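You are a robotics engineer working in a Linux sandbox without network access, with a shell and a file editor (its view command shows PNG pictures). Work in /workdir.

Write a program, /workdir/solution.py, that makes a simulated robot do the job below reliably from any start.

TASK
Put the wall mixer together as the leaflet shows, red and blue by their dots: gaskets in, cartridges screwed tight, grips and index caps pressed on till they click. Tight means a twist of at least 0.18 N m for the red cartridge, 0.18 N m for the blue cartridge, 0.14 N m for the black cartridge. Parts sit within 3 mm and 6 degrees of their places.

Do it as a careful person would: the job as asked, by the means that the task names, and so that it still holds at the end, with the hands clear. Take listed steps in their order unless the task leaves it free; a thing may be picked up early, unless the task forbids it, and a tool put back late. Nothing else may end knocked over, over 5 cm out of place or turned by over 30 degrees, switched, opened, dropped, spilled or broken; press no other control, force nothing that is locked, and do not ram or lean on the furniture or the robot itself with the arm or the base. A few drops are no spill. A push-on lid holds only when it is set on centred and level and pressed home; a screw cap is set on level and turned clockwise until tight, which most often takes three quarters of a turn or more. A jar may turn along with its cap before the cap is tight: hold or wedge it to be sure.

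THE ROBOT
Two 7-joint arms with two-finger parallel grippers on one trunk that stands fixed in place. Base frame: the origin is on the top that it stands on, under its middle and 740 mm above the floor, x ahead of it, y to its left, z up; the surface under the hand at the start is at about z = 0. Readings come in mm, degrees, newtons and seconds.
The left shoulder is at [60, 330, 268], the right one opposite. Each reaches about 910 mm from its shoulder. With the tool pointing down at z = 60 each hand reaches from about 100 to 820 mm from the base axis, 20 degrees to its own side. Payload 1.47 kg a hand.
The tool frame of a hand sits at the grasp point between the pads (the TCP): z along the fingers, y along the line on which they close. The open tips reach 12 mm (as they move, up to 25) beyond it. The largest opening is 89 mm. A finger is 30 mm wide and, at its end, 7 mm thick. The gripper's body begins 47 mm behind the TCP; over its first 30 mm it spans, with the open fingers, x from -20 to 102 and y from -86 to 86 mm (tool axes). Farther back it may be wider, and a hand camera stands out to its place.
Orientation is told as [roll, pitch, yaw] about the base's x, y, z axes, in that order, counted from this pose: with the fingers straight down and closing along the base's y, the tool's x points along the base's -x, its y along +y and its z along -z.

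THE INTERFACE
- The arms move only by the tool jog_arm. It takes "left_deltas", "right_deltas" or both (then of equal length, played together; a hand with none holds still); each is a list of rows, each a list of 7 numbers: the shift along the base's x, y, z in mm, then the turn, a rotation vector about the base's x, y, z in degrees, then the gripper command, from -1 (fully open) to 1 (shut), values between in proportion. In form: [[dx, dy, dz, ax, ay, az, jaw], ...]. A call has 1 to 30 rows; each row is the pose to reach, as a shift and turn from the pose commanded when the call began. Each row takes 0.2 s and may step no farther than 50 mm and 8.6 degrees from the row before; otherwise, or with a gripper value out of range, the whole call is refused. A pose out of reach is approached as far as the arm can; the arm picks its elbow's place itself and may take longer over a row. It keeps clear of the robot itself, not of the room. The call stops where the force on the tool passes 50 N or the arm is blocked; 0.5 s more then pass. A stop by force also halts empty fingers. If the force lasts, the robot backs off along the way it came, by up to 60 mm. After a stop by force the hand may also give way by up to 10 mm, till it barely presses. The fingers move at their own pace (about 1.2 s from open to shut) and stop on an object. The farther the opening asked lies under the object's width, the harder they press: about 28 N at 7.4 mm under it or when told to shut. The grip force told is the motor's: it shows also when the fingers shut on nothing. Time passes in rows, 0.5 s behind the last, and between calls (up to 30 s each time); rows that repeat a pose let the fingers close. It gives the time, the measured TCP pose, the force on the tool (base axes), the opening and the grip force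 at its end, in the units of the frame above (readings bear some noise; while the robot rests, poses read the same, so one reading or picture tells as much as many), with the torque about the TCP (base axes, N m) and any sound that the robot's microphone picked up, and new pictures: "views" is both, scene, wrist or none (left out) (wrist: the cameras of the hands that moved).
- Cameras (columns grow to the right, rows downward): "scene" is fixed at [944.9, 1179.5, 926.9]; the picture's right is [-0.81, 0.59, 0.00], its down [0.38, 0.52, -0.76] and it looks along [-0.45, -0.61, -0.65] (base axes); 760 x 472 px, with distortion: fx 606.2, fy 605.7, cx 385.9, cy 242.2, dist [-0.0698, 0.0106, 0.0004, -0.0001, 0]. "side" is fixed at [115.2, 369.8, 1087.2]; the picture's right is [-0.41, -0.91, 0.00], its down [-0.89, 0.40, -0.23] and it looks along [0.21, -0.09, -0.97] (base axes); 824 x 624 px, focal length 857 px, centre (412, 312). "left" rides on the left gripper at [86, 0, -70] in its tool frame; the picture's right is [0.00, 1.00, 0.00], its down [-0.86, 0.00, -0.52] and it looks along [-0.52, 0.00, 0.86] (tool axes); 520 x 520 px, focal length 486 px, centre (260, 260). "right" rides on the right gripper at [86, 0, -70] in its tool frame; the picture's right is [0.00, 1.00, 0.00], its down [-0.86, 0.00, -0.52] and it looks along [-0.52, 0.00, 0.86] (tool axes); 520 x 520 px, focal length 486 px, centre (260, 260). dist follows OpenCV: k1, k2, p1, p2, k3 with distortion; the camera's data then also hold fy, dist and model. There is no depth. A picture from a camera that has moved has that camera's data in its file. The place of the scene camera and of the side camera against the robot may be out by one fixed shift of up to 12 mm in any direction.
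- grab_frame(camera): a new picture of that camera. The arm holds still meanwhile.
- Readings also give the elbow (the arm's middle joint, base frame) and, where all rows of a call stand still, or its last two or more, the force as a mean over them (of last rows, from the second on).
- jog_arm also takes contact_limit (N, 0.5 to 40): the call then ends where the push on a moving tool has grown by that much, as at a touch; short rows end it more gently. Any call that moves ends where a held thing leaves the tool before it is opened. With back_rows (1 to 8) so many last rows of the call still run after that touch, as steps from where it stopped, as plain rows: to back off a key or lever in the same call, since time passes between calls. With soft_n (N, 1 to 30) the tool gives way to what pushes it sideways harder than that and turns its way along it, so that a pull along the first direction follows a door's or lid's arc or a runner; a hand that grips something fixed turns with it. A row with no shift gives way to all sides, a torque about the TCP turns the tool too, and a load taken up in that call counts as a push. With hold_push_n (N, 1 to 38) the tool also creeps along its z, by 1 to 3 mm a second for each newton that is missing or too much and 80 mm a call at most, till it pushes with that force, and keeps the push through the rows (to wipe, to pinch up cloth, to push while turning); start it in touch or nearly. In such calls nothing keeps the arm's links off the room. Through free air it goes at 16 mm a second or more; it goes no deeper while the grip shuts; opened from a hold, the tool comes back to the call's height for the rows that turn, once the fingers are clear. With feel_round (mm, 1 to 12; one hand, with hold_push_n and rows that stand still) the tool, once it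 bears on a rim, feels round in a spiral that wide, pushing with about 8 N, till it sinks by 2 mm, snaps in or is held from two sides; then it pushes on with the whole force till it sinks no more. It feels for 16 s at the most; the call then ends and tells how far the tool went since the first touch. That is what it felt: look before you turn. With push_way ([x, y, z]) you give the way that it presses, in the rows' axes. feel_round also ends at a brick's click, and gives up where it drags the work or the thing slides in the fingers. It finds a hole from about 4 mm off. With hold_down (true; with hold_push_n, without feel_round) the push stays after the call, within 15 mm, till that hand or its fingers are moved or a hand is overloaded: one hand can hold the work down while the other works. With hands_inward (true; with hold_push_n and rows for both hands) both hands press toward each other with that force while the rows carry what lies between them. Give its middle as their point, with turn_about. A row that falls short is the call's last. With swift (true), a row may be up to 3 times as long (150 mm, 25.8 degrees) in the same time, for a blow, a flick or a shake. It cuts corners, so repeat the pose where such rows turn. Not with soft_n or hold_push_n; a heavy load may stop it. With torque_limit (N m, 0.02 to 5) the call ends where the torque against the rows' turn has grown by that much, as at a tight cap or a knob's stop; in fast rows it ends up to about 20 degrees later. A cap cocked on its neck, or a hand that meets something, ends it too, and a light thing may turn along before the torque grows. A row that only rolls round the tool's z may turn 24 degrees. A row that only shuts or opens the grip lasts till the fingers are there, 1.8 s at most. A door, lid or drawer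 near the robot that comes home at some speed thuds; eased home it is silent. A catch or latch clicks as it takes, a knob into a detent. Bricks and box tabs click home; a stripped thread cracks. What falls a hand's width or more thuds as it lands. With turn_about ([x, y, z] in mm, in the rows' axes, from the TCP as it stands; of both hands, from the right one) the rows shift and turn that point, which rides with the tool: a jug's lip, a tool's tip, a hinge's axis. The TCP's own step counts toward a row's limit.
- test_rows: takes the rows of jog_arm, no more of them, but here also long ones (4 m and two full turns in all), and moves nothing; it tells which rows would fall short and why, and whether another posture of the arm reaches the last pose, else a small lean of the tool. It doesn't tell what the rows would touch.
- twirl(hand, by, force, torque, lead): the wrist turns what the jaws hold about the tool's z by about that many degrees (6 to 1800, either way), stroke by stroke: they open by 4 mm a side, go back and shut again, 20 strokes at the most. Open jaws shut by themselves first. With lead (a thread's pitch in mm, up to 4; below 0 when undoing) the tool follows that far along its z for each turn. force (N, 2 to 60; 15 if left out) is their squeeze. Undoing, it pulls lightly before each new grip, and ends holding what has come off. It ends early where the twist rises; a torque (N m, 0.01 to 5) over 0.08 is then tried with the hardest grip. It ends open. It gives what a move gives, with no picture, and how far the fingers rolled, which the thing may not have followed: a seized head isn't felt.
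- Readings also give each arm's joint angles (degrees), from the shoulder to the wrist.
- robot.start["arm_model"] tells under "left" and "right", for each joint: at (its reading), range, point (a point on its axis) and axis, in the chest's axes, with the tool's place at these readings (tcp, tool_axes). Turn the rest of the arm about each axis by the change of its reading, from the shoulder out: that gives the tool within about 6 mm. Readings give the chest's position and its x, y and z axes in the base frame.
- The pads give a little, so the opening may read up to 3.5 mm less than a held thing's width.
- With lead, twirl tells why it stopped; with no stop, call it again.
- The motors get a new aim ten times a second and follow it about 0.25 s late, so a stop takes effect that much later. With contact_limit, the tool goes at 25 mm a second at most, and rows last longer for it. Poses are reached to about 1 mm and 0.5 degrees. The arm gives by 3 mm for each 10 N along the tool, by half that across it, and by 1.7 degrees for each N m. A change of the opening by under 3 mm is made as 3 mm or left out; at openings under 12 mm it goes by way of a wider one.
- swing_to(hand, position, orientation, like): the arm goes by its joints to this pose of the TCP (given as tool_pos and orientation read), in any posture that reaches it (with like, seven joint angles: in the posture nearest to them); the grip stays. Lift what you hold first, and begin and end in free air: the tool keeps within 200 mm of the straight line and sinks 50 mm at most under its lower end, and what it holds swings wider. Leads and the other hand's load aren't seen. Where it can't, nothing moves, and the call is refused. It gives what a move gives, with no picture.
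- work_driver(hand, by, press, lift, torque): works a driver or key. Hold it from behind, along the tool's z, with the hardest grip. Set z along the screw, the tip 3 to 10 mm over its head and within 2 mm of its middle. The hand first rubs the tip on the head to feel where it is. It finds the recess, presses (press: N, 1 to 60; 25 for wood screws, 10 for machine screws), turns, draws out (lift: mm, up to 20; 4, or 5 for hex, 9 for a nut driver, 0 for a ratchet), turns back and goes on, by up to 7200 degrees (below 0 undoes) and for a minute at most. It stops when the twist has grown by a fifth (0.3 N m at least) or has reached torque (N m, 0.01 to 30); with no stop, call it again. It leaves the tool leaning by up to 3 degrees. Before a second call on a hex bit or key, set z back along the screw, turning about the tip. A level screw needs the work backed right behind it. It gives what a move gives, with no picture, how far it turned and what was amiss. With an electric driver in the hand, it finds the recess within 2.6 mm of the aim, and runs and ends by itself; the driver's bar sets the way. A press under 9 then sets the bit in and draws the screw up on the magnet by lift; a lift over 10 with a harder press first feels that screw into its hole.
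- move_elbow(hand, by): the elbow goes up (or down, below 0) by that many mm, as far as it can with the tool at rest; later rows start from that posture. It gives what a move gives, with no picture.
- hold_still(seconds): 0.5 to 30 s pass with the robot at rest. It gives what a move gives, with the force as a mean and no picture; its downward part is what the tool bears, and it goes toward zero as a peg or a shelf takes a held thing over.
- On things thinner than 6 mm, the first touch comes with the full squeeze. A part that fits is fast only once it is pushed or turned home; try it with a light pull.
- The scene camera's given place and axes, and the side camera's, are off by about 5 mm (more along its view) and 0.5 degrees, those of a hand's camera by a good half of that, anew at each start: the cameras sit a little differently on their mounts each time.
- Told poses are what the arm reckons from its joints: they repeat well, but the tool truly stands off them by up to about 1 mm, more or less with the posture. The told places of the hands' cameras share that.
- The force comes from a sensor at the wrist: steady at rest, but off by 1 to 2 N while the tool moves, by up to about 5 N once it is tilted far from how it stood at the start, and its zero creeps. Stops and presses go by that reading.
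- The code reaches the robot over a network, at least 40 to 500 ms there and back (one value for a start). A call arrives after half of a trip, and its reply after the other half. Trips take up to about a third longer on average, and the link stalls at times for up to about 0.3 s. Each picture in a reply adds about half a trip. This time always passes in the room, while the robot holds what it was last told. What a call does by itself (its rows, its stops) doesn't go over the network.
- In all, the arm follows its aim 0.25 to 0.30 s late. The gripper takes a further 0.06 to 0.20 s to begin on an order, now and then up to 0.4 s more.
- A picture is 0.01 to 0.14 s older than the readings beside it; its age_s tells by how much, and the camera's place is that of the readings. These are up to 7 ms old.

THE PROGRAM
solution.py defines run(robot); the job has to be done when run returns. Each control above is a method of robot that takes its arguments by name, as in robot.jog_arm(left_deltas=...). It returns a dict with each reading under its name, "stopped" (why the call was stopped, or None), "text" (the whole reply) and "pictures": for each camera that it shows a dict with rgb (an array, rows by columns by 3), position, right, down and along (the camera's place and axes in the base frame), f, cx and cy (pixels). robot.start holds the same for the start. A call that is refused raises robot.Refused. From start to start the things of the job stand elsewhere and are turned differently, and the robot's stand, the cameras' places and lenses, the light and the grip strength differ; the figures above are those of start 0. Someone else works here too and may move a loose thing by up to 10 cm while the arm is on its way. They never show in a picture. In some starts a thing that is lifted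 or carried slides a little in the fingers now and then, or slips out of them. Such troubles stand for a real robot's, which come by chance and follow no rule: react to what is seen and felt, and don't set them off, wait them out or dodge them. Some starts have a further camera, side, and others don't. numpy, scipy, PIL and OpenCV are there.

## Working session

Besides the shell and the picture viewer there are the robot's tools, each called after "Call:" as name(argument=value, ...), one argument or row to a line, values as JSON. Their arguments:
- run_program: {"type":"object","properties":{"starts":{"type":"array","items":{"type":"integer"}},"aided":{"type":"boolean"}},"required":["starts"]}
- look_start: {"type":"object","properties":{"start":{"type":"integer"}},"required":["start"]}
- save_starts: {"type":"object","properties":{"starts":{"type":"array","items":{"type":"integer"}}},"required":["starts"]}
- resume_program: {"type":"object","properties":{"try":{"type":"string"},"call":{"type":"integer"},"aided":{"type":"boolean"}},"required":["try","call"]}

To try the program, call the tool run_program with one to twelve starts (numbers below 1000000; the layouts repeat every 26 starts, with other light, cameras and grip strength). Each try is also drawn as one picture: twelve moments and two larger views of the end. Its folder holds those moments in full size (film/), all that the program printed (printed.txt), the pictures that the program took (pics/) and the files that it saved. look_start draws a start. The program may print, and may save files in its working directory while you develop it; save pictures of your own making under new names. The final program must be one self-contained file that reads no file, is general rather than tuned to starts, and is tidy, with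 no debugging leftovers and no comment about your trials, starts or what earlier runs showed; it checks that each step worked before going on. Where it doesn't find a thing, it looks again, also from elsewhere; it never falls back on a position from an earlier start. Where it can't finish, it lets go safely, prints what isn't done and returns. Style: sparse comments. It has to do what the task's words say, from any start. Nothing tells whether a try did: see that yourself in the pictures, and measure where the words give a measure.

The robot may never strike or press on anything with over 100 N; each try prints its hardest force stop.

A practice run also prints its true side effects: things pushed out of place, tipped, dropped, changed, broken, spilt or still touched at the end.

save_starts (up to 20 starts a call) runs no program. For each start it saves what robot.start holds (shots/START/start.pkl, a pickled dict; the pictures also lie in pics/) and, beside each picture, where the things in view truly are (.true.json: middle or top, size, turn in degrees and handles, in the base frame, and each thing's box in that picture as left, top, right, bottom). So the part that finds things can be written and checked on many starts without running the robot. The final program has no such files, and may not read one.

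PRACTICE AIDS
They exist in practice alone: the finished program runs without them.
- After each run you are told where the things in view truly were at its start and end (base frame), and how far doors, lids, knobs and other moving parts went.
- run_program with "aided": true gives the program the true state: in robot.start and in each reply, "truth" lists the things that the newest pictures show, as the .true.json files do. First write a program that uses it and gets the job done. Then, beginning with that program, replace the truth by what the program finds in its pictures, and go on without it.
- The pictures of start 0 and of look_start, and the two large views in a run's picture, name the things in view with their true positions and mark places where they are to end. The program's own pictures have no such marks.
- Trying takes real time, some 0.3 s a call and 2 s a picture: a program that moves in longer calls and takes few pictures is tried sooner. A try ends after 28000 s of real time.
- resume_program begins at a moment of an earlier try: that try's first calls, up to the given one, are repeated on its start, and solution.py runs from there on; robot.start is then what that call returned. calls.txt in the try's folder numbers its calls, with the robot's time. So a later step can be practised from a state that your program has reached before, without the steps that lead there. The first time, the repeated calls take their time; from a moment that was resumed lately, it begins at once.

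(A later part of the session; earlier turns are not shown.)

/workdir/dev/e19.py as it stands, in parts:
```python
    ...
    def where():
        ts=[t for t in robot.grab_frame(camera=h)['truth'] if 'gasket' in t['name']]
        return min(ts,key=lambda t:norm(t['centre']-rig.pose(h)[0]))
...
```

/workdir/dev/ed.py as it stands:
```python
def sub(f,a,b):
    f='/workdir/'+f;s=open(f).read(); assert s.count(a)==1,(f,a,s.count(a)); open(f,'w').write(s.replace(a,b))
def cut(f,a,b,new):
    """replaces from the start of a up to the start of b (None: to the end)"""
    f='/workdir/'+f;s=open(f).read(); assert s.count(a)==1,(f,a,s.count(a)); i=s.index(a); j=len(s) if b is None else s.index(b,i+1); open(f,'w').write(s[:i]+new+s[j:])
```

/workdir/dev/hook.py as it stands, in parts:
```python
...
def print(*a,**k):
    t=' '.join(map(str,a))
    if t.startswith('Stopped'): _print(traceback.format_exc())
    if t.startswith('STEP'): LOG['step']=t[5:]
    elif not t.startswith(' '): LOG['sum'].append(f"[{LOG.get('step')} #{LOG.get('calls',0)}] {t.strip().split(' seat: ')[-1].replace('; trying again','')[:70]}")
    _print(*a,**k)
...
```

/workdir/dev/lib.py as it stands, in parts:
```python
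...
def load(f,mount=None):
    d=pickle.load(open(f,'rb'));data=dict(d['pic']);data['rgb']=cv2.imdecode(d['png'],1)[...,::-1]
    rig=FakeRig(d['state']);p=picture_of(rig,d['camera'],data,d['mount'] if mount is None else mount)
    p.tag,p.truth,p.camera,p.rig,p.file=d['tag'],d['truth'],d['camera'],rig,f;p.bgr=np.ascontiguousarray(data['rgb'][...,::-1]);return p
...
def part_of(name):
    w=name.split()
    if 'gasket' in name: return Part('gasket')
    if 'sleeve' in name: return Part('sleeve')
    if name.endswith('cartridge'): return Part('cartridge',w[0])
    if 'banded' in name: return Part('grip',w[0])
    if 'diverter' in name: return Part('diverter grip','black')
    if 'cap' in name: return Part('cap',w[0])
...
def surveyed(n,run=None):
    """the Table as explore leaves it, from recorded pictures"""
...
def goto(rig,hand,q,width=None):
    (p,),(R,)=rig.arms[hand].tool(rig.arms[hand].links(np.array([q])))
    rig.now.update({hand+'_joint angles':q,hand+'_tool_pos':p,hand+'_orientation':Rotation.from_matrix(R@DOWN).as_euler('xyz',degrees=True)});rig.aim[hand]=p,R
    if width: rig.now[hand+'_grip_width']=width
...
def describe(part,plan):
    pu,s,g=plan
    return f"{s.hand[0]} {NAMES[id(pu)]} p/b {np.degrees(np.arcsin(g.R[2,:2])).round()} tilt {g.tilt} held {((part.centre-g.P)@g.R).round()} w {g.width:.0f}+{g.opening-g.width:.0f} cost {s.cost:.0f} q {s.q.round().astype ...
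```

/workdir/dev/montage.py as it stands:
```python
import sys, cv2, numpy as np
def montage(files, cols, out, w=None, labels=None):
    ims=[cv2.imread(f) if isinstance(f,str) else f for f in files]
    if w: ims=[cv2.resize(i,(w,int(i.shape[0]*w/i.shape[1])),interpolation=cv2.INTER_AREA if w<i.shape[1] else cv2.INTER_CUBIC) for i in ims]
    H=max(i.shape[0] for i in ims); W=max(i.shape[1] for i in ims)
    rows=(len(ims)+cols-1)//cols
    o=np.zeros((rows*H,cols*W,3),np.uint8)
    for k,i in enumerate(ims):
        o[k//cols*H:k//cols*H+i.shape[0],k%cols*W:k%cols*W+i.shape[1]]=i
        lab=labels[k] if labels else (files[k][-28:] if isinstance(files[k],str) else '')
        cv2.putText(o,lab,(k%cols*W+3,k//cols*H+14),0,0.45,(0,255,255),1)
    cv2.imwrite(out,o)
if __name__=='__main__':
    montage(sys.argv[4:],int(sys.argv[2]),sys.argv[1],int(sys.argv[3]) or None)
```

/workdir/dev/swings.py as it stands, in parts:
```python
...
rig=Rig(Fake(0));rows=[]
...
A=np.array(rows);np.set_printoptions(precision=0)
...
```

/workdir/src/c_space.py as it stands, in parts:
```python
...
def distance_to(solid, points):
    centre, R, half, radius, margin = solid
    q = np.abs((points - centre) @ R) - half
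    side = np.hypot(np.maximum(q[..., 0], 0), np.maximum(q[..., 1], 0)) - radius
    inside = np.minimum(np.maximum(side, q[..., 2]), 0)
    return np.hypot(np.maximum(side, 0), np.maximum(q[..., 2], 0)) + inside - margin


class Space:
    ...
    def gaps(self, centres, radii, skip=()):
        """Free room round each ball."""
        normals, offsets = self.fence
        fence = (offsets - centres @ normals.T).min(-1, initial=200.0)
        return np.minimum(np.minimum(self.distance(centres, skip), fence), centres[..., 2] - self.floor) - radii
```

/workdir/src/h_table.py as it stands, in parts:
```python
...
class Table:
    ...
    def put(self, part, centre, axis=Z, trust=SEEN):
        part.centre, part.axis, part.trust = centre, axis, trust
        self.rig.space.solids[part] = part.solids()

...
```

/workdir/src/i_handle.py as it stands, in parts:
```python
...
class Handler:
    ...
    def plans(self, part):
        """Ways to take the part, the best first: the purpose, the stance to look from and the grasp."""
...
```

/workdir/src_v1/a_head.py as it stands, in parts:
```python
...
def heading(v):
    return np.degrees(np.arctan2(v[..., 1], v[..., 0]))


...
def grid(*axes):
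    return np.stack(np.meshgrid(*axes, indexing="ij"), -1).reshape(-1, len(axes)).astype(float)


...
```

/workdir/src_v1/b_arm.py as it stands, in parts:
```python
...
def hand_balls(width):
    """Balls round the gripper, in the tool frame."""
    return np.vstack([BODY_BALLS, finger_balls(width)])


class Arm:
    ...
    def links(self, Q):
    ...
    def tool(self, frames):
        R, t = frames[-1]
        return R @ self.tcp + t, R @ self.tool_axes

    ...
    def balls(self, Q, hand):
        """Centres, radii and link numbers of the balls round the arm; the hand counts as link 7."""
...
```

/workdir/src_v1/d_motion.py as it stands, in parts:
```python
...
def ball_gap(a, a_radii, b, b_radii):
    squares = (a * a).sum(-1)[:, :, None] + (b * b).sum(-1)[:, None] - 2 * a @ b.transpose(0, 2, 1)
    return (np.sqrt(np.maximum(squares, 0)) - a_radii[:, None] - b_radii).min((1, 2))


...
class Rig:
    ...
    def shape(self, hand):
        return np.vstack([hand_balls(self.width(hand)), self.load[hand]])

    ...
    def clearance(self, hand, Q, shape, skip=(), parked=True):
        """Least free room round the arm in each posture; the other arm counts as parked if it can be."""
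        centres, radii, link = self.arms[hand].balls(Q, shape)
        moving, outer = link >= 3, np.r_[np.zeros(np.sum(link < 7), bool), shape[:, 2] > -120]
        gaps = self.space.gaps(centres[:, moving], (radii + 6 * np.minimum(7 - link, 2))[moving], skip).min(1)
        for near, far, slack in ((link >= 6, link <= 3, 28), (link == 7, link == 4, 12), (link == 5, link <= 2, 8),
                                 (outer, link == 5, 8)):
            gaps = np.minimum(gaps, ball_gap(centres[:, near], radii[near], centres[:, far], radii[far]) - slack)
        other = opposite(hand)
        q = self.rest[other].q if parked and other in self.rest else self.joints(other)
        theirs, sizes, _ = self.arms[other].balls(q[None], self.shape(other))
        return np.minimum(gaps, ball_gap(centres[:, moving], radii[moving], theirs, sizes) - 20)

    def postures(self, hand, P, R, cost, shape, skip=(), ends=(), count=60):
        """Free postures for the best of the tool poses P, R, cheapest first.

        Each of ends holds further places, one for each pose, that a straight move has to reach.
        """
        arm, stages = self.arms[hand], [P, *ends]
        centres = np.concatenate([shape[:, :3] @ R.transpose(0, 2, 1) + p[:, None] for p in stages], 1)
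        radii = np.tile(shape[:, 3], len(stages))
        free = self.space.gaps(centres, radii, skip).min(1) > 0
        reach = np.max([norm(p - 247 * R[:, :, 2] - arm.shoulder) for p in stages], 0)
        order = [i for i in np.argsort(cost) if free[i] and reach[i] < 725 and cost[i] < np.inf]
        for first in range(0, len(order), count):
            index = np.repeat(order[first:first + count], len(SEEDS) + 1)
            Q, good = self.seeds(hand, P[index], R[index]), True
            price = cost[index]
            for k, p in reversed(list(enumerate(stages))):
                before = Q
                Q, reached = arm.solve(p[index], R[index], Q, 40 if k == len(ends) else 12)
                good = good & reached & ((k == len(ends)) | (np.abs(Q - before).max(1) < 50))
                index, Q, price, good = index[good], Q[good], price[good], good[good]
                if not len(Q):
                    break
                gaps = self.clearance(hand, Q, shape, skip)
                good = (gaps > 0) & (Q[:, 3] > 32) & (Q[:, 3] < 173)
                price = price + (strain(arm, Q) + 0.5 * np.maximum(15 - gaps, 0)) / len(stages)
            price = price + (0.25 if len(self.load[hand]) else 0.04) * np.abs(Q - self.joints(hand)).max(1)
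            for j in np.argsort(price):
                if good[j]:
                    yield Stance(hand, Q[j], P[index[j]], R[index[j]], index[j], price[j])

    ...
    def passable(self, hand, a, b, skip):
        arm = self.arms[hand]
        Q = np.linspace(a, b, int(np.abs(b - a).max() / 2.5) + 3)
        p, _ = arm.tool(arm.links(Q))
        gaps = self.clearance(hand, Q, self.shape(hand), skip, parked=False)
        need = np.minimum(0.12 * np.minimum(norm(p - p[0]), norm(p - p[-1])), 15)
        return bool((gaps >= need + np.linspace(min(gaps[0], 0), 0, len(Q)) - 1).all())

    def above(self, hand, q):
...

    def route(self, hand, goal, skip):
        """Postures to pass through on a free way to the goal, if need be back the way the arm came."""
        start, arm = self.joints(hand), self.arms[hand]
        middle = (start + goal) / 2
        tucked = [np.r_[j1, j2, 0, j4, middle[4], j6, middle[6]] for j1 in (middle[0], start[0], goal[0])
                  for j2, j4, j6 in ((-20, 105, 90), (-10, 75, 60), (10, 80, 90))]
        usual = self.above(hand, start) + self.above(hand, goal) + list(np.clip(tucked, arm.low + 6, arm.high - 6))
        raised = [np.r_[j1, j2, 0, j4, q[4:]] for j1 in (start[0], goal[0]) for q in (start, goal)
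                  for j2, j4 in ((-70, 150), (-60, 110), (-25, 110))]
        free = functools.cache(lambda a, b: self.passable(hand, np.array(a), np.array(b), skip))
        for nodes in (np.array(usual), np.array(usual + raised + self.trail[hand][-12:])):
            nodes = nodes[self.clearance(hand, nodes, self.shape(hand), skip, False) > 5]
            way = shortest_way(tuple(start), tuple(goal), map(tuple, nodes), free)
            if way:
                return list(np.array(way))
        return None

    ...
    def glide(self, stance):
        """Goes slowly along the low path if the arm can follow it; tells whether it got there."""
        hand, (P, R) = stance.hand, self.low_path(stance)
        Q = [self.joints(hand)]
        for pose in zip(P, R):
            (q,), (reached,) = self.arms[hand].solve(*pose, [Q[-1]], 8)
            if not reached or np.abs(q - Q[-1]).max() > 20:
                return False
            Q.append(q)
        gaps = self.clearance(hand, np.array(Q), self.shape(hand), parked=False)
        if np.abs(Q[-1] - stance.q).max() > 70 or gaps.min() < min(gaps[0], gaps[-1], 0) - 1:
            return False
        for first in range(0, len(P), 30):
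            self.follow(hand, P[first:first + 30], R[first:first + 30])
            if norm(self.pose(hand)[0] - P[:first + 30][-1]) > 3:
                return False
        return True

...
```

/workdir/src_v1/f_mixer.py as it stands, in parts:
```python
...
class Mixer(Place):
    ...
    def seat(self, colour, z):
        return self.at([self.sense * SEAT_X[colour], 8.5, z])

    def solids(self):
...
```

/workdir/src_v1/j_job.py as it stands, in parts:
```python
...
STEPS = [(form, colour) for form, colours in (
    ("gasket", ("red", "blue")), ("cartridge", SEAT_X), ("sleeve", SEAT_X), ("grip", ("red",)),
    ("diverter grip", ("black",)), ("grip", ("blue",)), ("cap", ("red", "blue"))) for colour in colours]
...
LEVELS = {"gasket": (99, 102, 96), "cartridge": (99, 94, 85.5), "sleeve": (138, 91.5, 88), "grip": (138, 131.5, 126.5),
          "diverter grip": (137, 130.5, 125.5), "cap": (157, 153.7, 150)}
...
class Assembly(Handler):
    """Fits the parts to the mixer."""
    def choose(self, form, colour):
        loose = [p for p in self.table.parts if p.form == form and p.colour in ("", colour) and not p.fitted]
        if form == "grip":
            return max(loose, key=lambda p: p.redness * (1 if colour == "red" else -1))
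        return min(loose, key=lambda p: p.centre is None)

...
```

```bash
cd /workdir && cat > dev/t_tmp.py <<'E'
from lib import *
T=surveyed(1);rig=T.rig;A=Assembly(T);arm=rig.arms['right']
q0=np.array([129.1, 61.3, -70.7, 141.8, -123.1, 12.5, -154.5]);q1=np.array([116.0, 52.3, -61.5, 133.1, -112.9, 19.0, -154.4])
goto(rig,'left',np.array([18.8, -31.9, 0.6, 86.4, 0.2, 125.5, -0.5]));goto(rig,'right',q0,43.9)
print(arm.low,arm.high)
for s in (0,.5,1,1.5,2):
    q=q0+s*(q1-q0);(c,),r,l=arm.balls(q[None],hand_balls(43.9));i=np.argmin(np.where(l>2,c[:,2]-r,999));print(s,arm.tool(arm.links(q[None]))[0],c[i],r[i],l[i],(c[i,2]-r[i]).round(1),rig.clearance('right',q[None],hand_balls(43.9)))
for f,c in STEPS[:4]:
    p=A.choose(f,c);p.fitted=c;T.put(p,T.mixer.seat(c,LEVELS[f][2]+p.length/2))
p=A.choose('cartridge','blue');T.put(p,np.array([503,-80,26.]),Z);A.fitters=['right']
for pl in itertools.islice(A.plans(p),3):
    print(describe(p,pl));w=rig.route('right',pl[1].q,());print([x.round() for x in w],[(x-q0).round() for x in w[:1]], arm.tool(arm.links(np.array(w)))[0])
E
./py dev/t_tmp.py; python3 dev/montage.py tmp/m.png 3 520 runs/066_start5201/pics/*_{scene,side,right}.png 2>&1 | tail -n 1; ls runs/066_start5201/pics; cat dev/swings.py | head -30
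```

```text
[-175. -116. -175.   -3. -175.  -95. -175.] [175. 118. 175. 181. 175. 178. 175.]
0 [[427.39 -79.58  49.59]] [ 441.35 -104.96   31.21] 3.6 7 27.6 [-28.19]
0.5 [[435.91 -50.06  35.37]] [448.14 -73.05  13.04] 3.6 7 9.4 [-18.03]
1 [[447.14 -19.97  31.43]] [457.61 -39.82   5.49] 3.6 7 1.9 [-2.65]
1.5 [[462.33   8.97  38.7 ]] [471.2   -7.06   9.71] 3.6 7 6.1 [6.11]
2 [[482.12  34.58  57.5 ]] [489.78  22.97  26.14] 3.6 7 22.5 [22.54]
r fit p/b [0. 0.] tilt 0.0 held [ 0.  0. 16.] w 30+14 cost -12 q [ 29  16   0 117   0  47 -46]
[array([  79.,  -20.,    0.,  105.,  -62.,   90., -100.]), array([ 29.,  16.,   0., 117.,   0.,  47., -46.])] [array([-50., -81.,  71., -37.,  62.,  78.,  54.])] [[342.11  -7.45 557.96]
 [503.   -80.   112.13]]
r fit p/b [0. 0.] tilt 0.0 held [ 0.  0. 16.] w 30+14 cost -12 q [ 29  16   0 117   0  47 -61]
[array([  29.,  -10.,    0.,   75.,  -62.,   60., -108.]), array([ 29.,  16.,   0., 117.,  -0.,  47., -61.])] [array([-100.,  -71.,   71.,  -67.,   62.,   48.,   47.])] [[ 558.69 -226.06  784.87]
 [ 503.    -80.    112.13]]
r fit p/b [0. 0.] tilt 0.0 held [ 0.  0. 16.] w 30+14 cost -12 q [ 29  16   0 117   0  47 -76]
[array([  29.,  -10.,    0.,   75.,  -62.,   60., -115.]), array([ 29.,  16.,   0., 117.,  -0.,  47., -76.])] [array([-100.,  -71.,   71.,  -67.,   62.,   48.,   39.])] [[ 558.69 -226.05  784.87]
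 [ 503.    -80.    112.13]]
309_scene.json
309_scene.png
310_side.json
310_side.png
311_right.json
311_right.png
from lib import *
import re,ast
rig=Rig(Fake(0));rows=[]
for d in sys.argv[1:]:
  last={};pose={}
  for l in open(d+'/printed.txt'):
    m=re.match(r'\s+#?\d* ?\d+ (swing|jog_a|twirl) ([lr]) (\[.*?\]) (\[.*?\])(?: q (\[.*?\]))?.* w ([\d.]+) ([\d.]+)',l)
    r=re.search(r"REFUSED swing_to (.*)\{'position': (\[.*?\]), 'like': (\[.*?\])",l)
    if m:
        h='left' if m[2]=='l' else 'right';arm=rig.arms[h];force=float(m[7])
        if m[5]: q=np.array(eval(m[5]),float)
        elif h in last: q=arm.solve(np.array([eval(m[3])]),(Rotation.from_euler('xyz',eval(m[4]),degrees=True).as_matrix()@DOWN)[None],last[h][None])[0][0]
        else: continue
        ok=True
    elif r: q=np.array(eval(r[3]));ok=False;h=min(HANDS,key=lambda h:norm(rig.arms[h].tool(rig.arms[h].links(q[None]))[0][0]-eval(r[2])));arm=rig.arms[h]
    else: continue
    if h in last and (r or m[1]=='swing'):
        Q=np.linspace(last[h],q,40);p,R=arm.tool(arm.links(Q));w=p[-1]-p[0];t=np.clip((p-p[0])@w/max(w@w,1),0,1)
        dev=norm(p-p[0]-t[:,None]*w).max();dev2=norm(p-np.linspace(p[0],p[-1],40)).max();sink=min(p[0,2],p[-1,2])-p[:,2].min()
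        c,rad,link=arm.balls(Q,hand_balls(60));g=ball_gap(c[:,link>=6],rad[link>=6],c[:,link<=3],rad[link<=3])
        tilt=np.degrees(np.arccos(-R[:,2,2]))
        rows.append((ok,dev,dev2,sink,g.min(),g[0],g[-1],tilt[0],tilt.max(),tilt[-1],force,np.abs(q-last[h]).max()))
    if ok: last[h]=q
A=np.array(rows);np.set_printoptions(precision=0)
print('ok dev dev2 sink gap g0 g1 t0 tmax t1 grip dq',len(A))
print('refused');print(np.unique((A[A[:,0]==0]/2).round()*2,axis=0)[:40])
K=A[A[:,0]==1]
for name,key in(('dev',-K[:,1]),('sink',-K[:,3]),('gap',K[:,4]),('tilt held',-(K[:,8]-np.maximum(K[:,7],K[:,9]))*(K[:,10]>3)),('tilt change held',-abs(K[:,7]-K[:,9])*(K[:,10]>3))): print(name);print(K[np.argsort(key)[:3]])
```

```bash
cd /workdir && cat >> dev/t_tmp.py <<'E'
print('---')
d=json.load(open('runs/064_start5201/pics/313_right.json'));print(d['position'],heading(np.array(d['right']))-90)
for s in (0,.25,.5,.75,1,1.25,1.5,2):
    q=q0+s*(q1-q0);(c,),r,l=arm.balls(q[None],hand_balls(43.9));pad=r+6*np.minimum(7-l,2)
    print(s,rig.clearance('right',q[None],hand_balls(43.9)),sorted((round(min((distance_to(x,c[l>2])-pad[l>2]).min() for x in v),1),getattr(k,'name',k)) for k,v in rig.space.solids.items())[:2])
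for pl in itertools.islice(A.plans(p),20):
    w=rig.route('right',pl[1].q,());print(round(heading(pl[1].R[:,1])-90),pl[1].q.round(),w and [x.round() for x in w[:-1]])
E
./py dev/t_tmp.py | sed -n '/---/,$p'
```

```text
---
[418.9, -57.2, 182.6] -14.74356283647073
0 [-28.19] [(np.float64(-28.2), 'pole'), (np.float64(17.3), 'block')]
0.25 [-20.05] [(np.float64(-20.0), 'pole'), (np.float64(14.8), 'block')]
0.5 [-18.03] [(np.float64(-18.0), 'pole'), (np.float64(15.6), 'block')]
0.75 [-11.96] [(np.float64(-12.0), 'pole'), (np.float64(14.8), 'blue cap')]
1 [-2.65] [(np.float64(-2.7), 'pole'), (np.float64(11.6), 'blue cap')]
1.25 [2.49] [(np.float64(9.0), 'pole'), (np.float64(14.5), 'blue cap')]
1.5 [6.11] [(np.float64(17.9), 'blue cap'), (np.float64(22.2), 'pole')]
2 [22.54] [(np.float64(33.6), 'blue cap'), (np.float64(51.1), 'pole')]
-105 [ 29.  16.   0. 117.   0.  47. -46.] [array([  79.,  -20.,    0.,  105.,  -62.,   90., -100.])]
-90 [ 29.  16.   0. 117.  -0.  47. -61.] [array([  29.,  -10.,    0.,   75.,  -62.,   60., -108.])]
-75 [ 29.  16.   0. 117.  -0.  47. -76.] [array([  29.,  -10.,    0.,   75.,  -62.,   60., -115.])]
-60 [ 29.  16.   0. 117.  -0.  47. -91.] [array([  29.,  -10.,    0.,   75.,  -62.,   60., -123.])]
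-15 [  29.   16.    0.  117.   -0.   47. -136.] [array([  29.,  -10.,    0.,   75.,  -62.,   60., -145.])]
-45 [  29.   16.    0.  117.   -0.   47. -106.] [array([  29.,  -10.,    0.,   75.,  -62.,   60., -130.])]
-30 [  29.   16.    0.  117.   -0.   47. -121.] [array([  29.,  -10.,    0.,   75.,  -62.,   60., -138.])]
-120 [ 29.  16.   0. 117.   0.  47. -31.] [array([ 79., -20.,   0., 105., -62.,  90., -93.])]
0 [  29.   16.    0.  117.   -0.   47. -151.] [array([  29.,  -10.,    0.,   75.,  -62.,   60., -153.])]
-135 [ 29.  16.   0. 117.   0.  47. -16.] [array([ 79., -20.,   0., 105., -62.,  90., -85.])]
-150 [ 29.  16.   0. 117.   0.  47.  -1.] [array([ 79., -20.,   0., 105., -62.,  90., -78.])]
-165 [ 29.  16.   0. 117.   0.  47.  14.] [array([ 79., -20.,   0., 105., -62.,  90., -70.])]
-180 [ 29.  16.   0. 117.   0.  47.  29.] [array([ 79., -20.,   0., 105., -62.,  90., -63.])]
-195 [ 29.  16.  -0. 117.   0.  47.  44.] [array([ 79., -20.,   0., 105., -62.,  90., -55.])]
-210 [ 29.  16.  -0. 117.   0.  47.  59.] [array([ 79., -20.,   0., 105., -62.,  90., -48.])]
-225 [ 29.  16.  -0. 117.   0.  47.  74.] [array([ 79., -20.,   0., 105., -62.,  90., -40.])]
-240 [ 29.  16.   0. 117.   0.  47.  89.] [array([ 79., -20.,   0., 105., -62.,  90., -33.])]
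-255 [ 29.  16.   0. 117.   0.  47. 104.] [array([ 79., -20.,   0., 105., -62.,  90., -25.])]
90 [ 29.  16.   0. 117.   0.  47. 119.] [array([ 79., -20.,   0., 105., -62.,  90., -18.])]
15 [  29.   16.    0.  117.    0.   47. -166.] [array([  29.,  -10.,    0.,   75.,  -62.,   60., -160.])]
```

View /workdir/tmp/m.png

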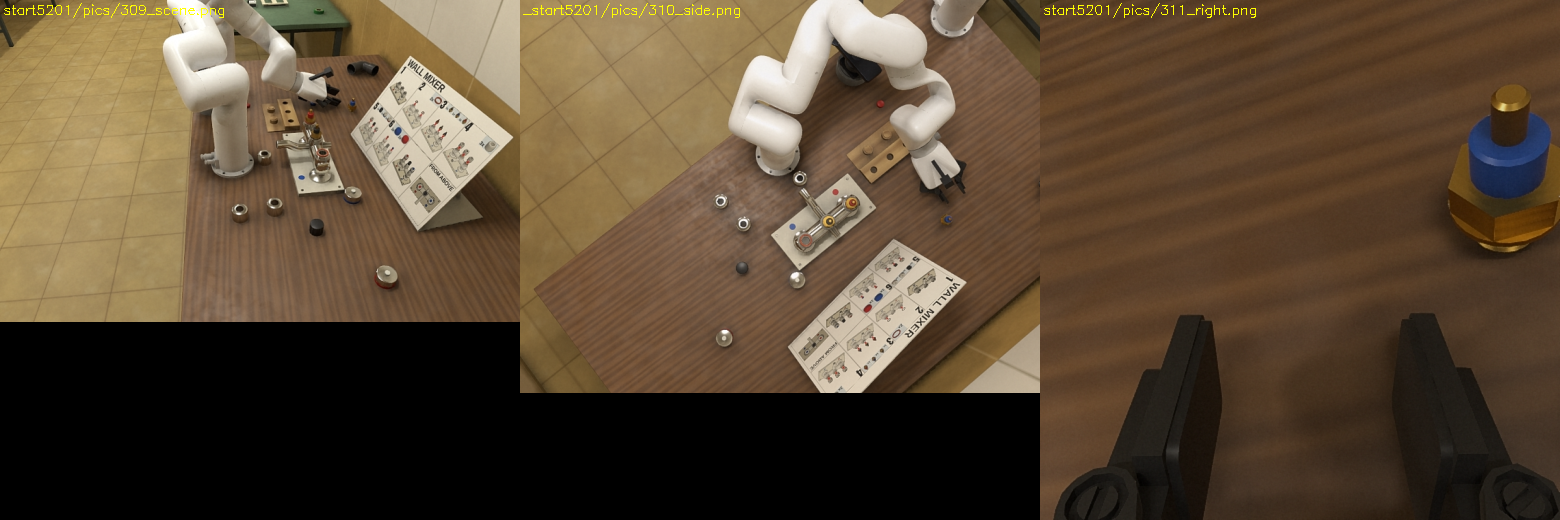

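```bash
cd /workdir && cp -r src src_v2 && PYTHONPATH=dev python3 - <<'E'
from ed import *
f='src/d_motion.py'
sub(f,'''        """Least free room round the arm in each posture; the other arm counts as parked if it can be."""
''','''        """Least free room in each posture: round the hand, from the wrist on, and round the whole arm.

        The other arm counts as parked if it can be.
        """
''')
sub(f,'''        gaps = self.space.gaps(centres[:, moving], (radii + 6 * np.minimum(7 - link, 2))[moving], skip).min(1)
''','''        room = self.space.gaps(centres[:, moving], (radii + 6 * np.minimum(7 - link, 2))[moving], skip)
        *ends, gaps = [room[:, link[moving] >= first].min(1) for first in (7, 5, 3)]
''')
sub(f,'''        return np.minimum(gaps, ball_gap(centres[:, moving], radii[moving], theirs, sizes) - 20)
''','''        return np.stack([*ends, np.minimum(gaps, ball_gap(centres[:, moving], radii[moving], theirs, sizes) - 20)], 1)
''')
sub(f,'''                gaps = self.clearance(hand, Q, shape, skip)
''','''                gaps = self.clearance(hand, Q, shape, skip).min(1)
''')
sub(f,'''        return bool((gaps >= need + np.linspace(min(gaps[0], 0), 0, len(Q)) - 1).all())
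''','''        return bool((gaps >= need[:, None] + np.linspace(np.minimum(gaps[0], 0), 0, len(Q)) - 1).all())
''')
sub(f,'''self.shape(hand), skip, False) > 5]''','''self.shape(hand), skip, False).min(1) > 5]''')
sub(f,'''gaps.min() < min(gaps[0], gaps[-1], 0) - 1:''','''(gaps < gaps[[0, -1]].min(0, initial=0) - 1).any():''')
E
grep -n "clearance" src/*.py | cut -c1-150; export OMP_NUM_THREADS=1 OPENBLAS_NUM_THREADS=1; ./py dev/t_tmp.py | sed -n '/---/,$p' | sed -n '3,15p' | cut -c1-200; (timeout 560 ./py dev/t_kin.py drop 71 60 | tail -n 4 | cut -c1-250) & timeout 560 ./py dev/t_kin.py move 72 90 | tail -n 6 | cut -c1-250; wait
```

```text
src/d_motion.py:82:    def clearance(self, hand, Q, shape, skip=(), parked=True):
src/d_motion.py:121:                gaps = self.clearance(hand, Q, shape, skip).min(1)
src/d_motion.py:142:        gaps = self.clearance(hand, Q, self.shape(hand), skip, parked=False)
src/d_motion.py:167:            nodes = nodes[self.clearance(hand, nodes, self.shape(hand), skip, False).min(1) > 5]
src/d_motion.py:211:        gaps = self.clearance(hand, np.array(Q), self.shape(hand), parked=False)
4 L 12 sleeve [204. 178.  20.] [181. -73.  20.] [-1.   0.1 -0. ] ok ['look3', 'llay', 'look3', 'llay', 'look3', 'lstand', 'lfit'] 6s
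36 L 15 gasket [347. 338.   2.] [-35. -85.   2.] [0. 0. 1.] ok ['look3', 'nudge', 'look3', 'nudge', 'look3', 'nudge', 'look3', 'rstand', 'lfit'] 20s
drop ok 60 bad 0 []
27 L 9 red cartridge [ 424. -221.   14.] [-129.  133.   14.] [-0.9 -0.4 -0.1] ok ['look3', 'rlay', 'look3', 'rlay', 'look3', 'rlay', 'look3', 'rstand', 'rfit'] 20s
move ok 88 bad 0 []Traceback (most recent call last):
  File "/workdir/dev/t_tmp.py", line 12, in <module>
    print(describe(p,pl));w=rig.route('right',pl[1].q,());print([x.round() for x in w],[(x-q0).round() for x in w[:1]], arm.tool(arm.links(np.array(w)))[0])
                                                                                    ^
TypeError: 'NoneType' object is not iterable
```

```bash
cd /workdir && PYTHONPATH=dev python3 - <<'E'
from ed import *
f='src/d_motion.py'
sub(f,'''    def route(self, hand, goal, skip):
''','''    def roomier(self, hand, q, skip):
        """The postures round q in which the arm has the most room."""
        arm = self.arms[hand]
        Q = np.clip(q + grid(*[[-20, 0, 20]] * 4, [0], [0], [0]), arm.low + 6, arm.high - 6)
        return list(Q[np.argsort(self.clearance(hand, Q, self.shape(hand), skip, False).min(1))[-12:]])

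    def route(self, hand, goal, skip):
''')
sub(f,'''        for nodes in (np.array(usual), np.array(usual + raised + self.trail[hand][-12:])):
''','''        detours = usual + raised + self.trail[hand][-12:]
        for nodes in map(np.array, (usual, detours, detours + self.roomier(hand, start, skip))):
''')
E
export OMP_NUM_THREADS=1 OPENBLAS_NUM_THREADS=1; ./py dev/t_tmp.py | sed -n '/---/,$p' | sed -n '3,15p' | cut -c1-200
```

```text
0 [[ 17.31  17.31 -28.19]] [(np.float64(-28.2), 'pole'), (np.float64(17.3), 'block')]
0.25 [[ 14.8   14.8  -20.05]] [(np.float64(-20.0), 'pole'), (np.float64(14.8), 'block')]
0.5 [[  9.44   9.44 -18.03]] [(np.float64(-18.0), 'pole'), (np.float64(15.6), 'block')]
0.75 [[  4.25   4.25 -11.96]] [(np.float64(-12.0), 'pole'), (np.float64(14.8), 'blue cap')]
1 [[ 1.89  1.89 -2.65]] [(np.float64(-2.7), 'pole'), (np.float64(11.6), 'blue cap')]
1.25 [[2.49 2.49 2.49]] [(np.float64(9.0), 'pole'), (np.float64(14.5), 'blue cap')]
1.5 [[6.11 6.11 6.11]] [(np.float64(17.9), 'blue cap'), (np.float64(22.2), 'pole')]
2 [[22.54 22.54 22.54]] [(np.float64(33.6), 'blue cap'), (np.float64(51.1), 'pole')]
-105 [ 29.  16.   0. 117.   0.  47. -46.] [array([ 109.,   41.,  -71.,  122., -123.,   12., -154.])]
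-90 [ 29.  16.   0. 117.  -0.  47. -61.] [array([  29.,  -20.,    0.,  105.,  -62.,   90., -108.])]
-75 [ 29.  16.   0. 117.  -0.  47. -76.] [array([  29.,  -20.,    0.,  105.,  -62.,   90., -115.])]
-60 [ 29.  16.   0. 117.  -0.  47. -91.] [array([  29.,  -20.,    0.,  105.,  -62.,   90., -123.])]
-15 [  29.   16.    0.  117.   -0.   47. -136.] [array([  29.,  -20.,    0.,  105.,  -62.,   90., -145.])]
```

```bash
cd /workdir && ./build; awk 'length>120{print FNR}' solution.py; grep -c "pickle\|truth\|LOG" solution.py; python3 -c "print([(s,s%26) for s in (7801,7803,7804,7806,7809,7813,7819,7825)])"
```

```text
1978 solution.py
0
[(7801, 1), (7803, 3), (7804, 4), (7806, 6), (7809, 9), (7813, 13), (7819, 19), (7825, 25)]
```

Call:
run_program(
  starts=[7801,7803,7804,7806,7809,7813,7819,7825],
)

```text
start 7801: the program ran to its end; ended at 1442 s after 526 calls; force stops 0; side effects: none; picture: runs/068_start7801/film.png
truly, at the start (base frame, mm): fibre gasket middle [212.0, -53.0, 20.0], turned -90.0 degrees; chrome sleeve middle [156.0, -327.0, 16.0], turned 150.0 degrees; fibre gasket middle [212.0, -123.0, 20.0], turned -90.0 degrees; chrome sleeve middle [68.0, -541.0, 16.0], turned 136.0 degrees; chrome sleeve middle [157.0, -530.0, 16.0], turned -60.0 degrees; red cartridge middle [287.0, -194.0, 15.0], turned 93.0 degrees; red banded grip middle [368.0, -763.0, 15.0], turned 140.0 degrees; red index cap middle [131.0, -5.0, 5.0], turned -22.0 degrees; blue cartridge middle [447.0, -158.0, 13.0], turned 11.0 degrees; blue banded grip middle [370.0, -511.0, 15.0], turned 31.0 degrees; blue index cap middle [374.0, -20.0, 5.0], turned -100.0 degrees; black cartridge middle [353.0, -94.0, 13.0], turned -37.0 degrees; black diverter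 grip middle [249.0, -609.0, 14.0], turned 8.0 degrees; wall mixer leaflet middle [570.0, -426.0, 133.0], turned -84.0 degrees; cartridge block middle [238.0, -88.0, 11.0], turned -90.0 degrees; pipe elbow middle [640.0, 210.0, 24.0], turned 120.0 degrees
truly, at the end (base frame, mm): fibre gasket middle [300.0, -428.0, 98.0], turned -105.0 degrees; chrome sleeve middle [300.0, -272.0, 104.0], turned 138.0 degrees; fibre gasket middle [299.0, -272.0, 98.0], turned -104.0 degrees; chrome sleeve middle [301.0, -428.0, 104.0], turned 106.0 degrees; chrome sleeve middle [301.0, -350.0, 104.0], turned 15.0 degrees; red cartridge middle [300.0, -272.0, 112.0], turned -64.0 degrees; red banded grip middle [300.0, -272.0, 142.0], turned 154.0 degrees; red index cap middle [300.0, -272.0, 156.0], turned -53.0 degrees; blue cartridge middle [300.0, -428.0, 112.0], turned -145.0 degrees; blue banded grip middle [300.0, -428.0, 142.0], turned 31.0 degrees; blue index cap middle [300.0, -428.0, 156.0], turned 155.0 degrees; black cartridge middle [300.0, -350.0, 111.0], turned 45.0 degrees; black diverter grip middle [300.0, -350.0, 140.0], turned 67.0 degrees
cartridge, blue seat: the part slipped out of the fingers; trying again
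cartridge, blue seat: the blue cartridge has slid down in the fingers; trying again
cartridge, blue seat: the part slipped out of the fingers; trying again

start 7803: the program ran to its end; ended at 1158 s after 391 calls; force stops 0; side effects: none; picture: runs/068_start7803/film.png
truly, at the start (base frame, mm): fibre gasket middle [161.0, -99.0, 20.0], turned -122.0 degrees; chrome sleeve middle [111.0, -449.0, 16.0], turned 90.0 degrees; fibre gasket middle [123.0, -158.0, 20.0], turned -122.0 degrees; chrome sleeve middle [82.0, -520.0, 16.0], turned -151.0 degrees; chrome sleeve middle [186.0, -437.0, 16.0], turned -68.0 degrees; red cartridge middle [338.0, -187.0, 13.0], turned -129.0 degrees; red banded grip middle [268.0, -743.0, 15.0], turned 104.0 degrees; red index cap middle [314.0, 30.0, 5.0], turned -88.0 degrees; blue cartridge middle [353.0, -78.0, 13.0], turned 54.0 degrees; blue banded grip middle [339.0, -555.0, 15.0], turned -45.0 degrees; blue index cap middle [352.0, -20.0, 5.0], turned 123.0 degrees; black cartridge middle [188.0, -158.0, 32.0], turned -88.0 degrees; black diverter grip middle [193.0, -636.0, 14.0], turned 94.0 degrees; cartridge block middle [164.0, -143.0, 11.0], turned -122.0 degrees
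truly, at the end (base frame, mm): chrome sleeve middle [300.0, -350.0, 104.0], turned 90.0 degrees; chrome sleeve middle [300.0, -428.0, 104.0], turned -106.0 degrees; chrome sleeve middle [300.0, -271.0, 104.0], turned 7.0 degrees; red cartridge middle [300.0, -272.0, 112.0], turned -108.0 degrees; red banded grip middle [300.0, -272.0, 142.0], turned -151.0 degrees; red index cap middle [300.0, -272.0, 156.0], turned -179.0 degrees; blue cartridge middle [300.0, -428.0, 112.0], turned 42.0 degrees; blue banded grip middle [300.0, -428.0, 142.0], turned -60.0 degrees; blue index cap middle [300.0, -428.0, 156.0], turned 63.0 degrees; black diverter grip middle [300.0, -350.0, 140.0], turned 109.0 degrees

start 7804: the program ran to its end; ended at 1102 s after 408 calls; force stops 0; side effects: none; picture: runs/068_start7804/film.png
truly, at the start (base frame, mm): fibre gasket middle [312.0, 550.0, 20.0], turned -130.0 degrees; chrome sleeve middle [143.0, 145.0, 16.0], turned -170.0 degrees; fibre gasket middle [268.0, 496.0, 20.0], turned -130.0 degrees; chrome sleeve middle [280.0, 79.0, 16.0], turned 15.0 degrees; chrome sleeve middle [35.0, 223.0, 16.0], turned -52.0 degrees; red cartridge middle [446.0, 404.0, 13.0], turned 114.0 degrees; red banded grip middle [148.0, -108.0, 15.0], turned 86.0 degrees; red index cap middle [415.0, 659.0, 5.0], turned 147.0 degrees; blue cartridge middle [553.0, 524.0, 13.0], turned -56.0 degrees; blue banded grip middle [76.0, 53.0, 15.0], turned -133.0 degrees; blue index cap middle [722.0, 475.0, 5.0], turned -144.0 degrees; black cartridge middle [332.0, 488.0, 32.0], turned -96.0 degrees; black diverter grip middle [300.0, -50.0, 14.0], turned 119.0 degrees; cartridge block middle [310.0, 506.0, 11.0],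 turned -130.0 degrees; wall mixer leaflet middle [589.0, 124.0, 133.0], turned -144.0 degrees
truly, at the end (base frame, mm): fibre gasket middle [373.0, 303.0, 98.0], turned -145.0 degrees; chrome sleeve middle [263.0, 192.0, 104.0], turned -170.0 degrees; fibre gasket middle [263.0, 192.0, 98.0], turned -145.0 degrees; chrome sleeve middle [374.0, 302.0, 104.0], turned 30.0 degrees; chrome sleeve middle [319.0, 247.0, 104.0], turned 48.0 degrees; red cartridge middle [373.0, 303.0, 112.0], turned -138.0 degrees; red banded grip middle [373.0, 303.0, 142.0], turned 117.0 degrees; red index cap middle [373.0, 303.0, 156.0], turned 102.0 degrees; blue cartridge middle [263.0, 192.0, 112.0], turned 103.0 degrees; blue banded grip middle [263.0, 192.0, 142.0], turned -8.0 degrees; blue index cap middle [263.0, 192.0, 156.0], turned 171.0 degrees; black cartridge middle [318.0, 247.0, 111.0], turned -110.0 degrees; black diverter grip middle [318.0, 247.0, 140.0], turned -167.0 degrees
sleeve, black seat: the part slipped out of the fingers; trying again

start 7806: the program ran to its end; ended at 1091 s after 395 calls; force stops 0; side effects: none; picture: runs/068_start7806/film.png
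truly, at the start (base frame, mm): fibre gasket middle [173.0, -103.0, 20.0], turned -123.0 degrees; chrome sleeve middle [111.0, -462.0, 16.0], turned 18.0 degrees; fibre gasket middle [135.0, -162.0, 20.0], turned -123.0 degrees; chrome sleeve middle [389.0, -689.0, 16.0], turned 138.0 degrees; chrome sleeve middle [160.0, -601.0, 16.0], turned 71.0 degrees; red cartridge middle [378.0, -203.0, 13.0], turned -104.0 degrees; red banded grip middle [250.0, -747.0, 15.0], turned -145.0 degrees; red index cap middle [311.0, 2.0, 5.0], turned -146.0 degrees; blue cartridge middle [441.0, 0.0, 13.0], turned 149.0 degrees; blue banded grip middle [318.0, -573.0, 15.0], turned -16.0 degrees; blue index cap middle [181.0, 46.0, 5.0], turned -117.0 degrees; black cartridge middle [334.0, -98.0, 13.0], turned -72.0 degrees; black diverter grip middle [197.0, -497.0, 14.0], turned -19.0 degrees; cartridge block middle [176.0, -147.0, 11.0], turned -123.0 degrees
truly, at the end (base frame, mm): fibre gasket middle [300.0, -273.0, 98.0], turned -139.0 degrees; chrome sleeve middle [300.0, -428.0, 104.0], turned 78.0 degrees; fibre gasket middle [300.0, -427.0, 98.0], turned -140.0 degrees; chrome sleeve middle [301.0, -272.0, 104.0], turned 153.0 degrees; chrome sleeve middle [301.0, -350.0, 104.0], turned 86.0 degrees; red cartridge middle [300.0, -272.0, 112.0], turned 13.0 degrees; red banded grip middle [300.0, -272.0, 142.0], turned -70.0 degrees; red index cap middle [300.0, -272.0, 156.0], turned -148.0 degrees; blue cartridge middle [300.0, -428.0, 112.0], turned -136.0 degrees; blue banded grip middle [300.0, -428.0, 142.0], turned 29.0 degrees; blue index cap middle [300.0, -428.0, 156.0], turned -149.0 degrees; black cartridge middle [300.0, -350.0, 111.0], turned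 46.0 degrees; black diverter grip middle [300.0, -350.0, 140.0], turned 11.0 degrees

start 7809: the program ran to its end; ended at 1331 s after 495 calls; force stops 0; side effects: none; picture: runs/068_start7809/film.png
truly, at the start (base frame, mm): fibre gasket middle [120.0, -135.0, 20.0], turned -100.0 degrees; chrome sleeve middle [81.0, -465.0, 16.0], turned 65.0 degrees; fibre gasket middle [107.0, -203.0, 20.0], turned -100.0 degrees; chrome sleeve middle [202.0, -481.0, 16.0], turned -33.0 degrees; chrome sleeve middle [351.0, -575.0, 16.0], turned 22.0 degrees; red cartridge middle [378.0, -261.0, 16.0], turned 21.0 degrees; red banded grip middle [402.0, -718.0, 15.0], turned 137.0 degrees; red index cap middle [24.0, -82.0, 5.0], turned 47.0 degrees; blue cartridge middle [295.0, -157.0, 13.0], turned -126.0 degrees; blue banded grip middle [238.0, -557.0, 15.0], turned -140.0 degrees; blue index cap middle [238.0, -1.0, 5.0], turned 65.0 degrees; black cartridge middle [360.0, -154.0, 13.0], turned 98.0 degrees; black diverter grip middle [217.0, -635.0, 14.0], turned -121.0 degrees; cartridge block middle [139.0, -174.0, 11.0], turned -100.0 degrees
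truly, at the end (base frame, mm): chrome sleeve middle [299.0, -428.0, 104.0], turned 49.0 degrees; chrome sleeve middle [301.0, -349.0, 104.0], turned 42.0 degrees; chrome sleeve middle [300.0, -271.0, 104.0], turned 96.0 degrees; red cartridge middle [300.0, -272.0, 112.0], turned -2.0 degrees; red banded grip middle [300.0, -272.0, 142.0], turned 137.0 degrees; red index cap middle [300.0, -272.0, 156.0], turned -29.0 degrees; blue cartridge middle [300.0, -428.0, 112.0], turned 12.0 degrees; blue banded grip middle [300.0, -428.0, 142.0], turned -125.0 degrees; blue index cap middle [300.0, -428.0, 156.0], turned 48.0 degrees; black cartridge middle [300.0, -350.0, 111.0], turned -165.0 degrees; black diverter grip middle [300.0, -350.0, 140.0], turned -76.0 degrees

start 7813: the program ran to its end; ended at 1146 s after 404 calls; force stops 0; side effects: none; picture: runs/068_start7813/film.png
truly, at the start (base frame, mm): fibre gasket middle [99.0, -123.0, 20.0], turned -64.0 degrees; chrome sleeve middle [182.0, -396.0, 16.0], turned 70.0 degrees; fibre gasket middle [130.0, -186.0, 20.0], turned -64.0 degrees; chrome sleeve middle [77.0, -466.0, 16.0], turned 85.0 degrees; chrome sleeve middle [87.0, -651.0, 16.0], turned 49.0 degrees; red cartridge middle [319.0, -172.0, 13.0], turned 37.0 degrees; red banded grip middle [246.0, -706.0, 15.0], turned 108.0 degrees; red index cap middle [249.0, 4.0, 5.0], turned 113.0 degrees; blue cartridge middle [269.0, -83.0, 13.0], turned 113.0 degrees; blue banded grip middle [194.0, -582.0, 15.0], turned -141.0 degrees; blue index cap middle [452.0, -19.0, 5.0], turned 13.0 degrees; black cartridge middle [184.0, -67.0, 13.0], turned 85.0 degrees; black diverter grip middle [357.0, -576.0, 14.0], turned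 157.0 degrees; cartridge block middle [138.0, -144.0, 11.0], turned -64.0 degrees; wall mixer leaflet middle [533.0, -383.0, 133.0], turned -93.0 degrees
truly, at the end (base frame, mm): fibre gasket middle [300.0, -272.0, 98.0], turned -168.0 degrees; chrome sleeve middle [300.0, -272.0, 104.0], turned 56.0 degrees; chrome sleeve middle [300.0, -428.0, 104.0], turned 160.0 degrees; chrome sleeve middle [300.0, -350.0, 104.0], turned 64.0 degrees; red cartridge middle [300.0, -272.0, 112.0], turned 43.0 degrees; red banded grip middle [300.0, -272.0, 142.0], turned -178.0 degrees; red index cap middle [300.0, -272.0, 156.0], turned 22.0 degrees; blue banded grip middle [300.0, -428.0, 142.0], turned -111.0 degrees; blue index cap middle [300.0, -428.0, 156.0], turned -108.0 degrees; black cartridge middle [300.0, -350.0, 111.0], turned -75.0 degrees; black diverter grip middle [300.0, -350.0, 140.0], turned -159.0 degrees

start 7819: the program ran to its end; ended at 1255 s after 469 calls; force stops 0; side effects: none; picture: runs/068_start7819/film.png
truly, at the start (base frame, mm): fibre gasket middle [52.0, -133.0, 20.0], turned -48.0 degrees; chrome sleeve middle [259.0, -426.0, 16.0], turned -40.0 degrees; fibre gasket middle [99.0, -184.0, 20.0], turned -48.0 degrees; chrome sleeve middle [604.0, -492.0, 16.0], turned 138.0 degrees; chrome sleeve middle [501.0, -519.0, 16.0], turned 41.0 degrees; red cartridge middle [156.0, -166.0, 32.0], turned -48.0 degrees; red banded grip middle [572.0, -337.0, 15.0], turned 177.0 degrees; red index cap middle [-124.0, 51.0, 5.0], turned -124.0 degrees; blue cartridge middle [123.0, 118.0, 13.0], turned -70.0 degrees; blue banded grip middle [462.0, -353.0, 15.0], turned 45.0 degrees; blue index cap middle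 [63.0, 94.0, 5.0], turned 163.0 degrees; black cartridge middle [149.0, -16.0, 13.0], turned -83.0 degrees; black diverter grip middle [503.0, -286.0, 14.0], turned 105.0 degrees; wall mixer leaflet middle [518.0, -69.0, 133.0], turned -44.0 degrees; cartridge block middle [95.0, -141.0, 11.0], turned -48.0 degrees
truly, at the end (base frame, mm): fibre gasket middle [373.0, -232.0, 98.0], turned -48.0 degrees; chrome sleeve middle [373.0, -232.0, 104.0], turned 35.0 degrees; fibre gasket middle [263.0, -122.0, 98.0], turned -31.0 degrees; chrome sleeve middle [264.0, -121.0, 104.0], turned 168.0 degrees; chrome sleeve middle [318.0, -176.0, 104.0], turned 145.0 degrees; red cartridge middle [263.0, -122.0, 112.0], turned -79.0 degrees; red banded grip middle [263.0, -122.0, 142.0], turned -92.0 degrees; red index cap middle [263.0, -122.0, 156.0], turned -153.0 degrees; blue cartridge middle [373.0, -232.0, 112.0], turned 27.0 degrees; blue banded grip middle [373.0, -232.0, 142.0], turned 75.0 degrees; blue index cap middle [373.0, -232.0, 156.0], turned 133.0 degrees; black cartridge middle [318.0, -177.0, 111.0], turned 75.0 degrees; black diverter grip middle [318.0, -177.0, 140.0], turned 105.0 degrees

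start 7825: the program ran to its end; ended at 1204 s after 456 calls; force stops 0; side effects: none; picture: runs/068_start7825/film.png
truly, at the start (base frame, mm): fibre gasket middle [54.0, -168.0, 20.0], turned -32.0 degrees; chrome sleeve middle [187.0, -289.0, 16.0], turned 112.0 degrees; fibre gasket middle [114.0, -205.0, 20.0], turned -32.0 degrees; chrome sleeve middle [272.0, -445.0, 16.0], turned -82.0 degrees; chrome sleeve middle [329.0, -389.0, 16.0], turned -59.0 degrees; red cartridge middle [149.0, -43.0, 13.0], turned 88.0 degrees; red banded grip middle [693.0, -421.0, 15.0], turned 27.0 degrees; red index cap middle [115.0, 180.0, 5.0], turned -147.0 degrees; blue cartridge middle [165.0, 120.0, 13.0], turned -114.0 degrees; blue banded grip middle [436.0, -402.0, 15.0], turned -44.0 degrees; blue index cap middle [-1.0, 131.0, 5.0], turned 95.0 degrees; black cartridge middle [242.0, 64.0, 13.0], turned 65.0 degrees; black diverter grip middle [594.0, -357.0, 14.0], turned -134.0 degrees; wall mixer leaflet middle [557.0, -47.0, 133.0], turned -63.0 degrees
truly, at the end (base frame, mm): chrome sleeve middle [319.0, -177.0, 104.0], turned 127.0 degrees; chrome sleeve middle [374.0, -231.0, 104.0], turned -37.0 degrees; chrome sleeve middle [264.0, -121.0, 104.0], turned -43.0 degrees; red cartridge middle [263.0, -122.0, 112.0], turned -3.0 degrees; red banded grip middle [263.0, -122.0, 142.0], turned 146.0 degrees; red index cap middle [263.0, -122.0, 156.0], turned 179.0 degrees; blue cartridge middle [373.0, -232.0, 112.0], turned 28.0 degrees; blue banded grip middle [373.0, -232.0, 142.0], turned 0.0 degrees; blue index cap middle [373.0, -232.0, 156.0], turned -28.0 degrees; black cartridge middle [318.0, -177.0, 111.0],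 turned -120.0 degrees; black diverter grip middle [318.0, -177.0, 140.0], turned -148.0 degrees
gasket, red seat: the part slipped out of the fingers; trying again
grip, red seat: the part slipped out of the fingers; trying again
```

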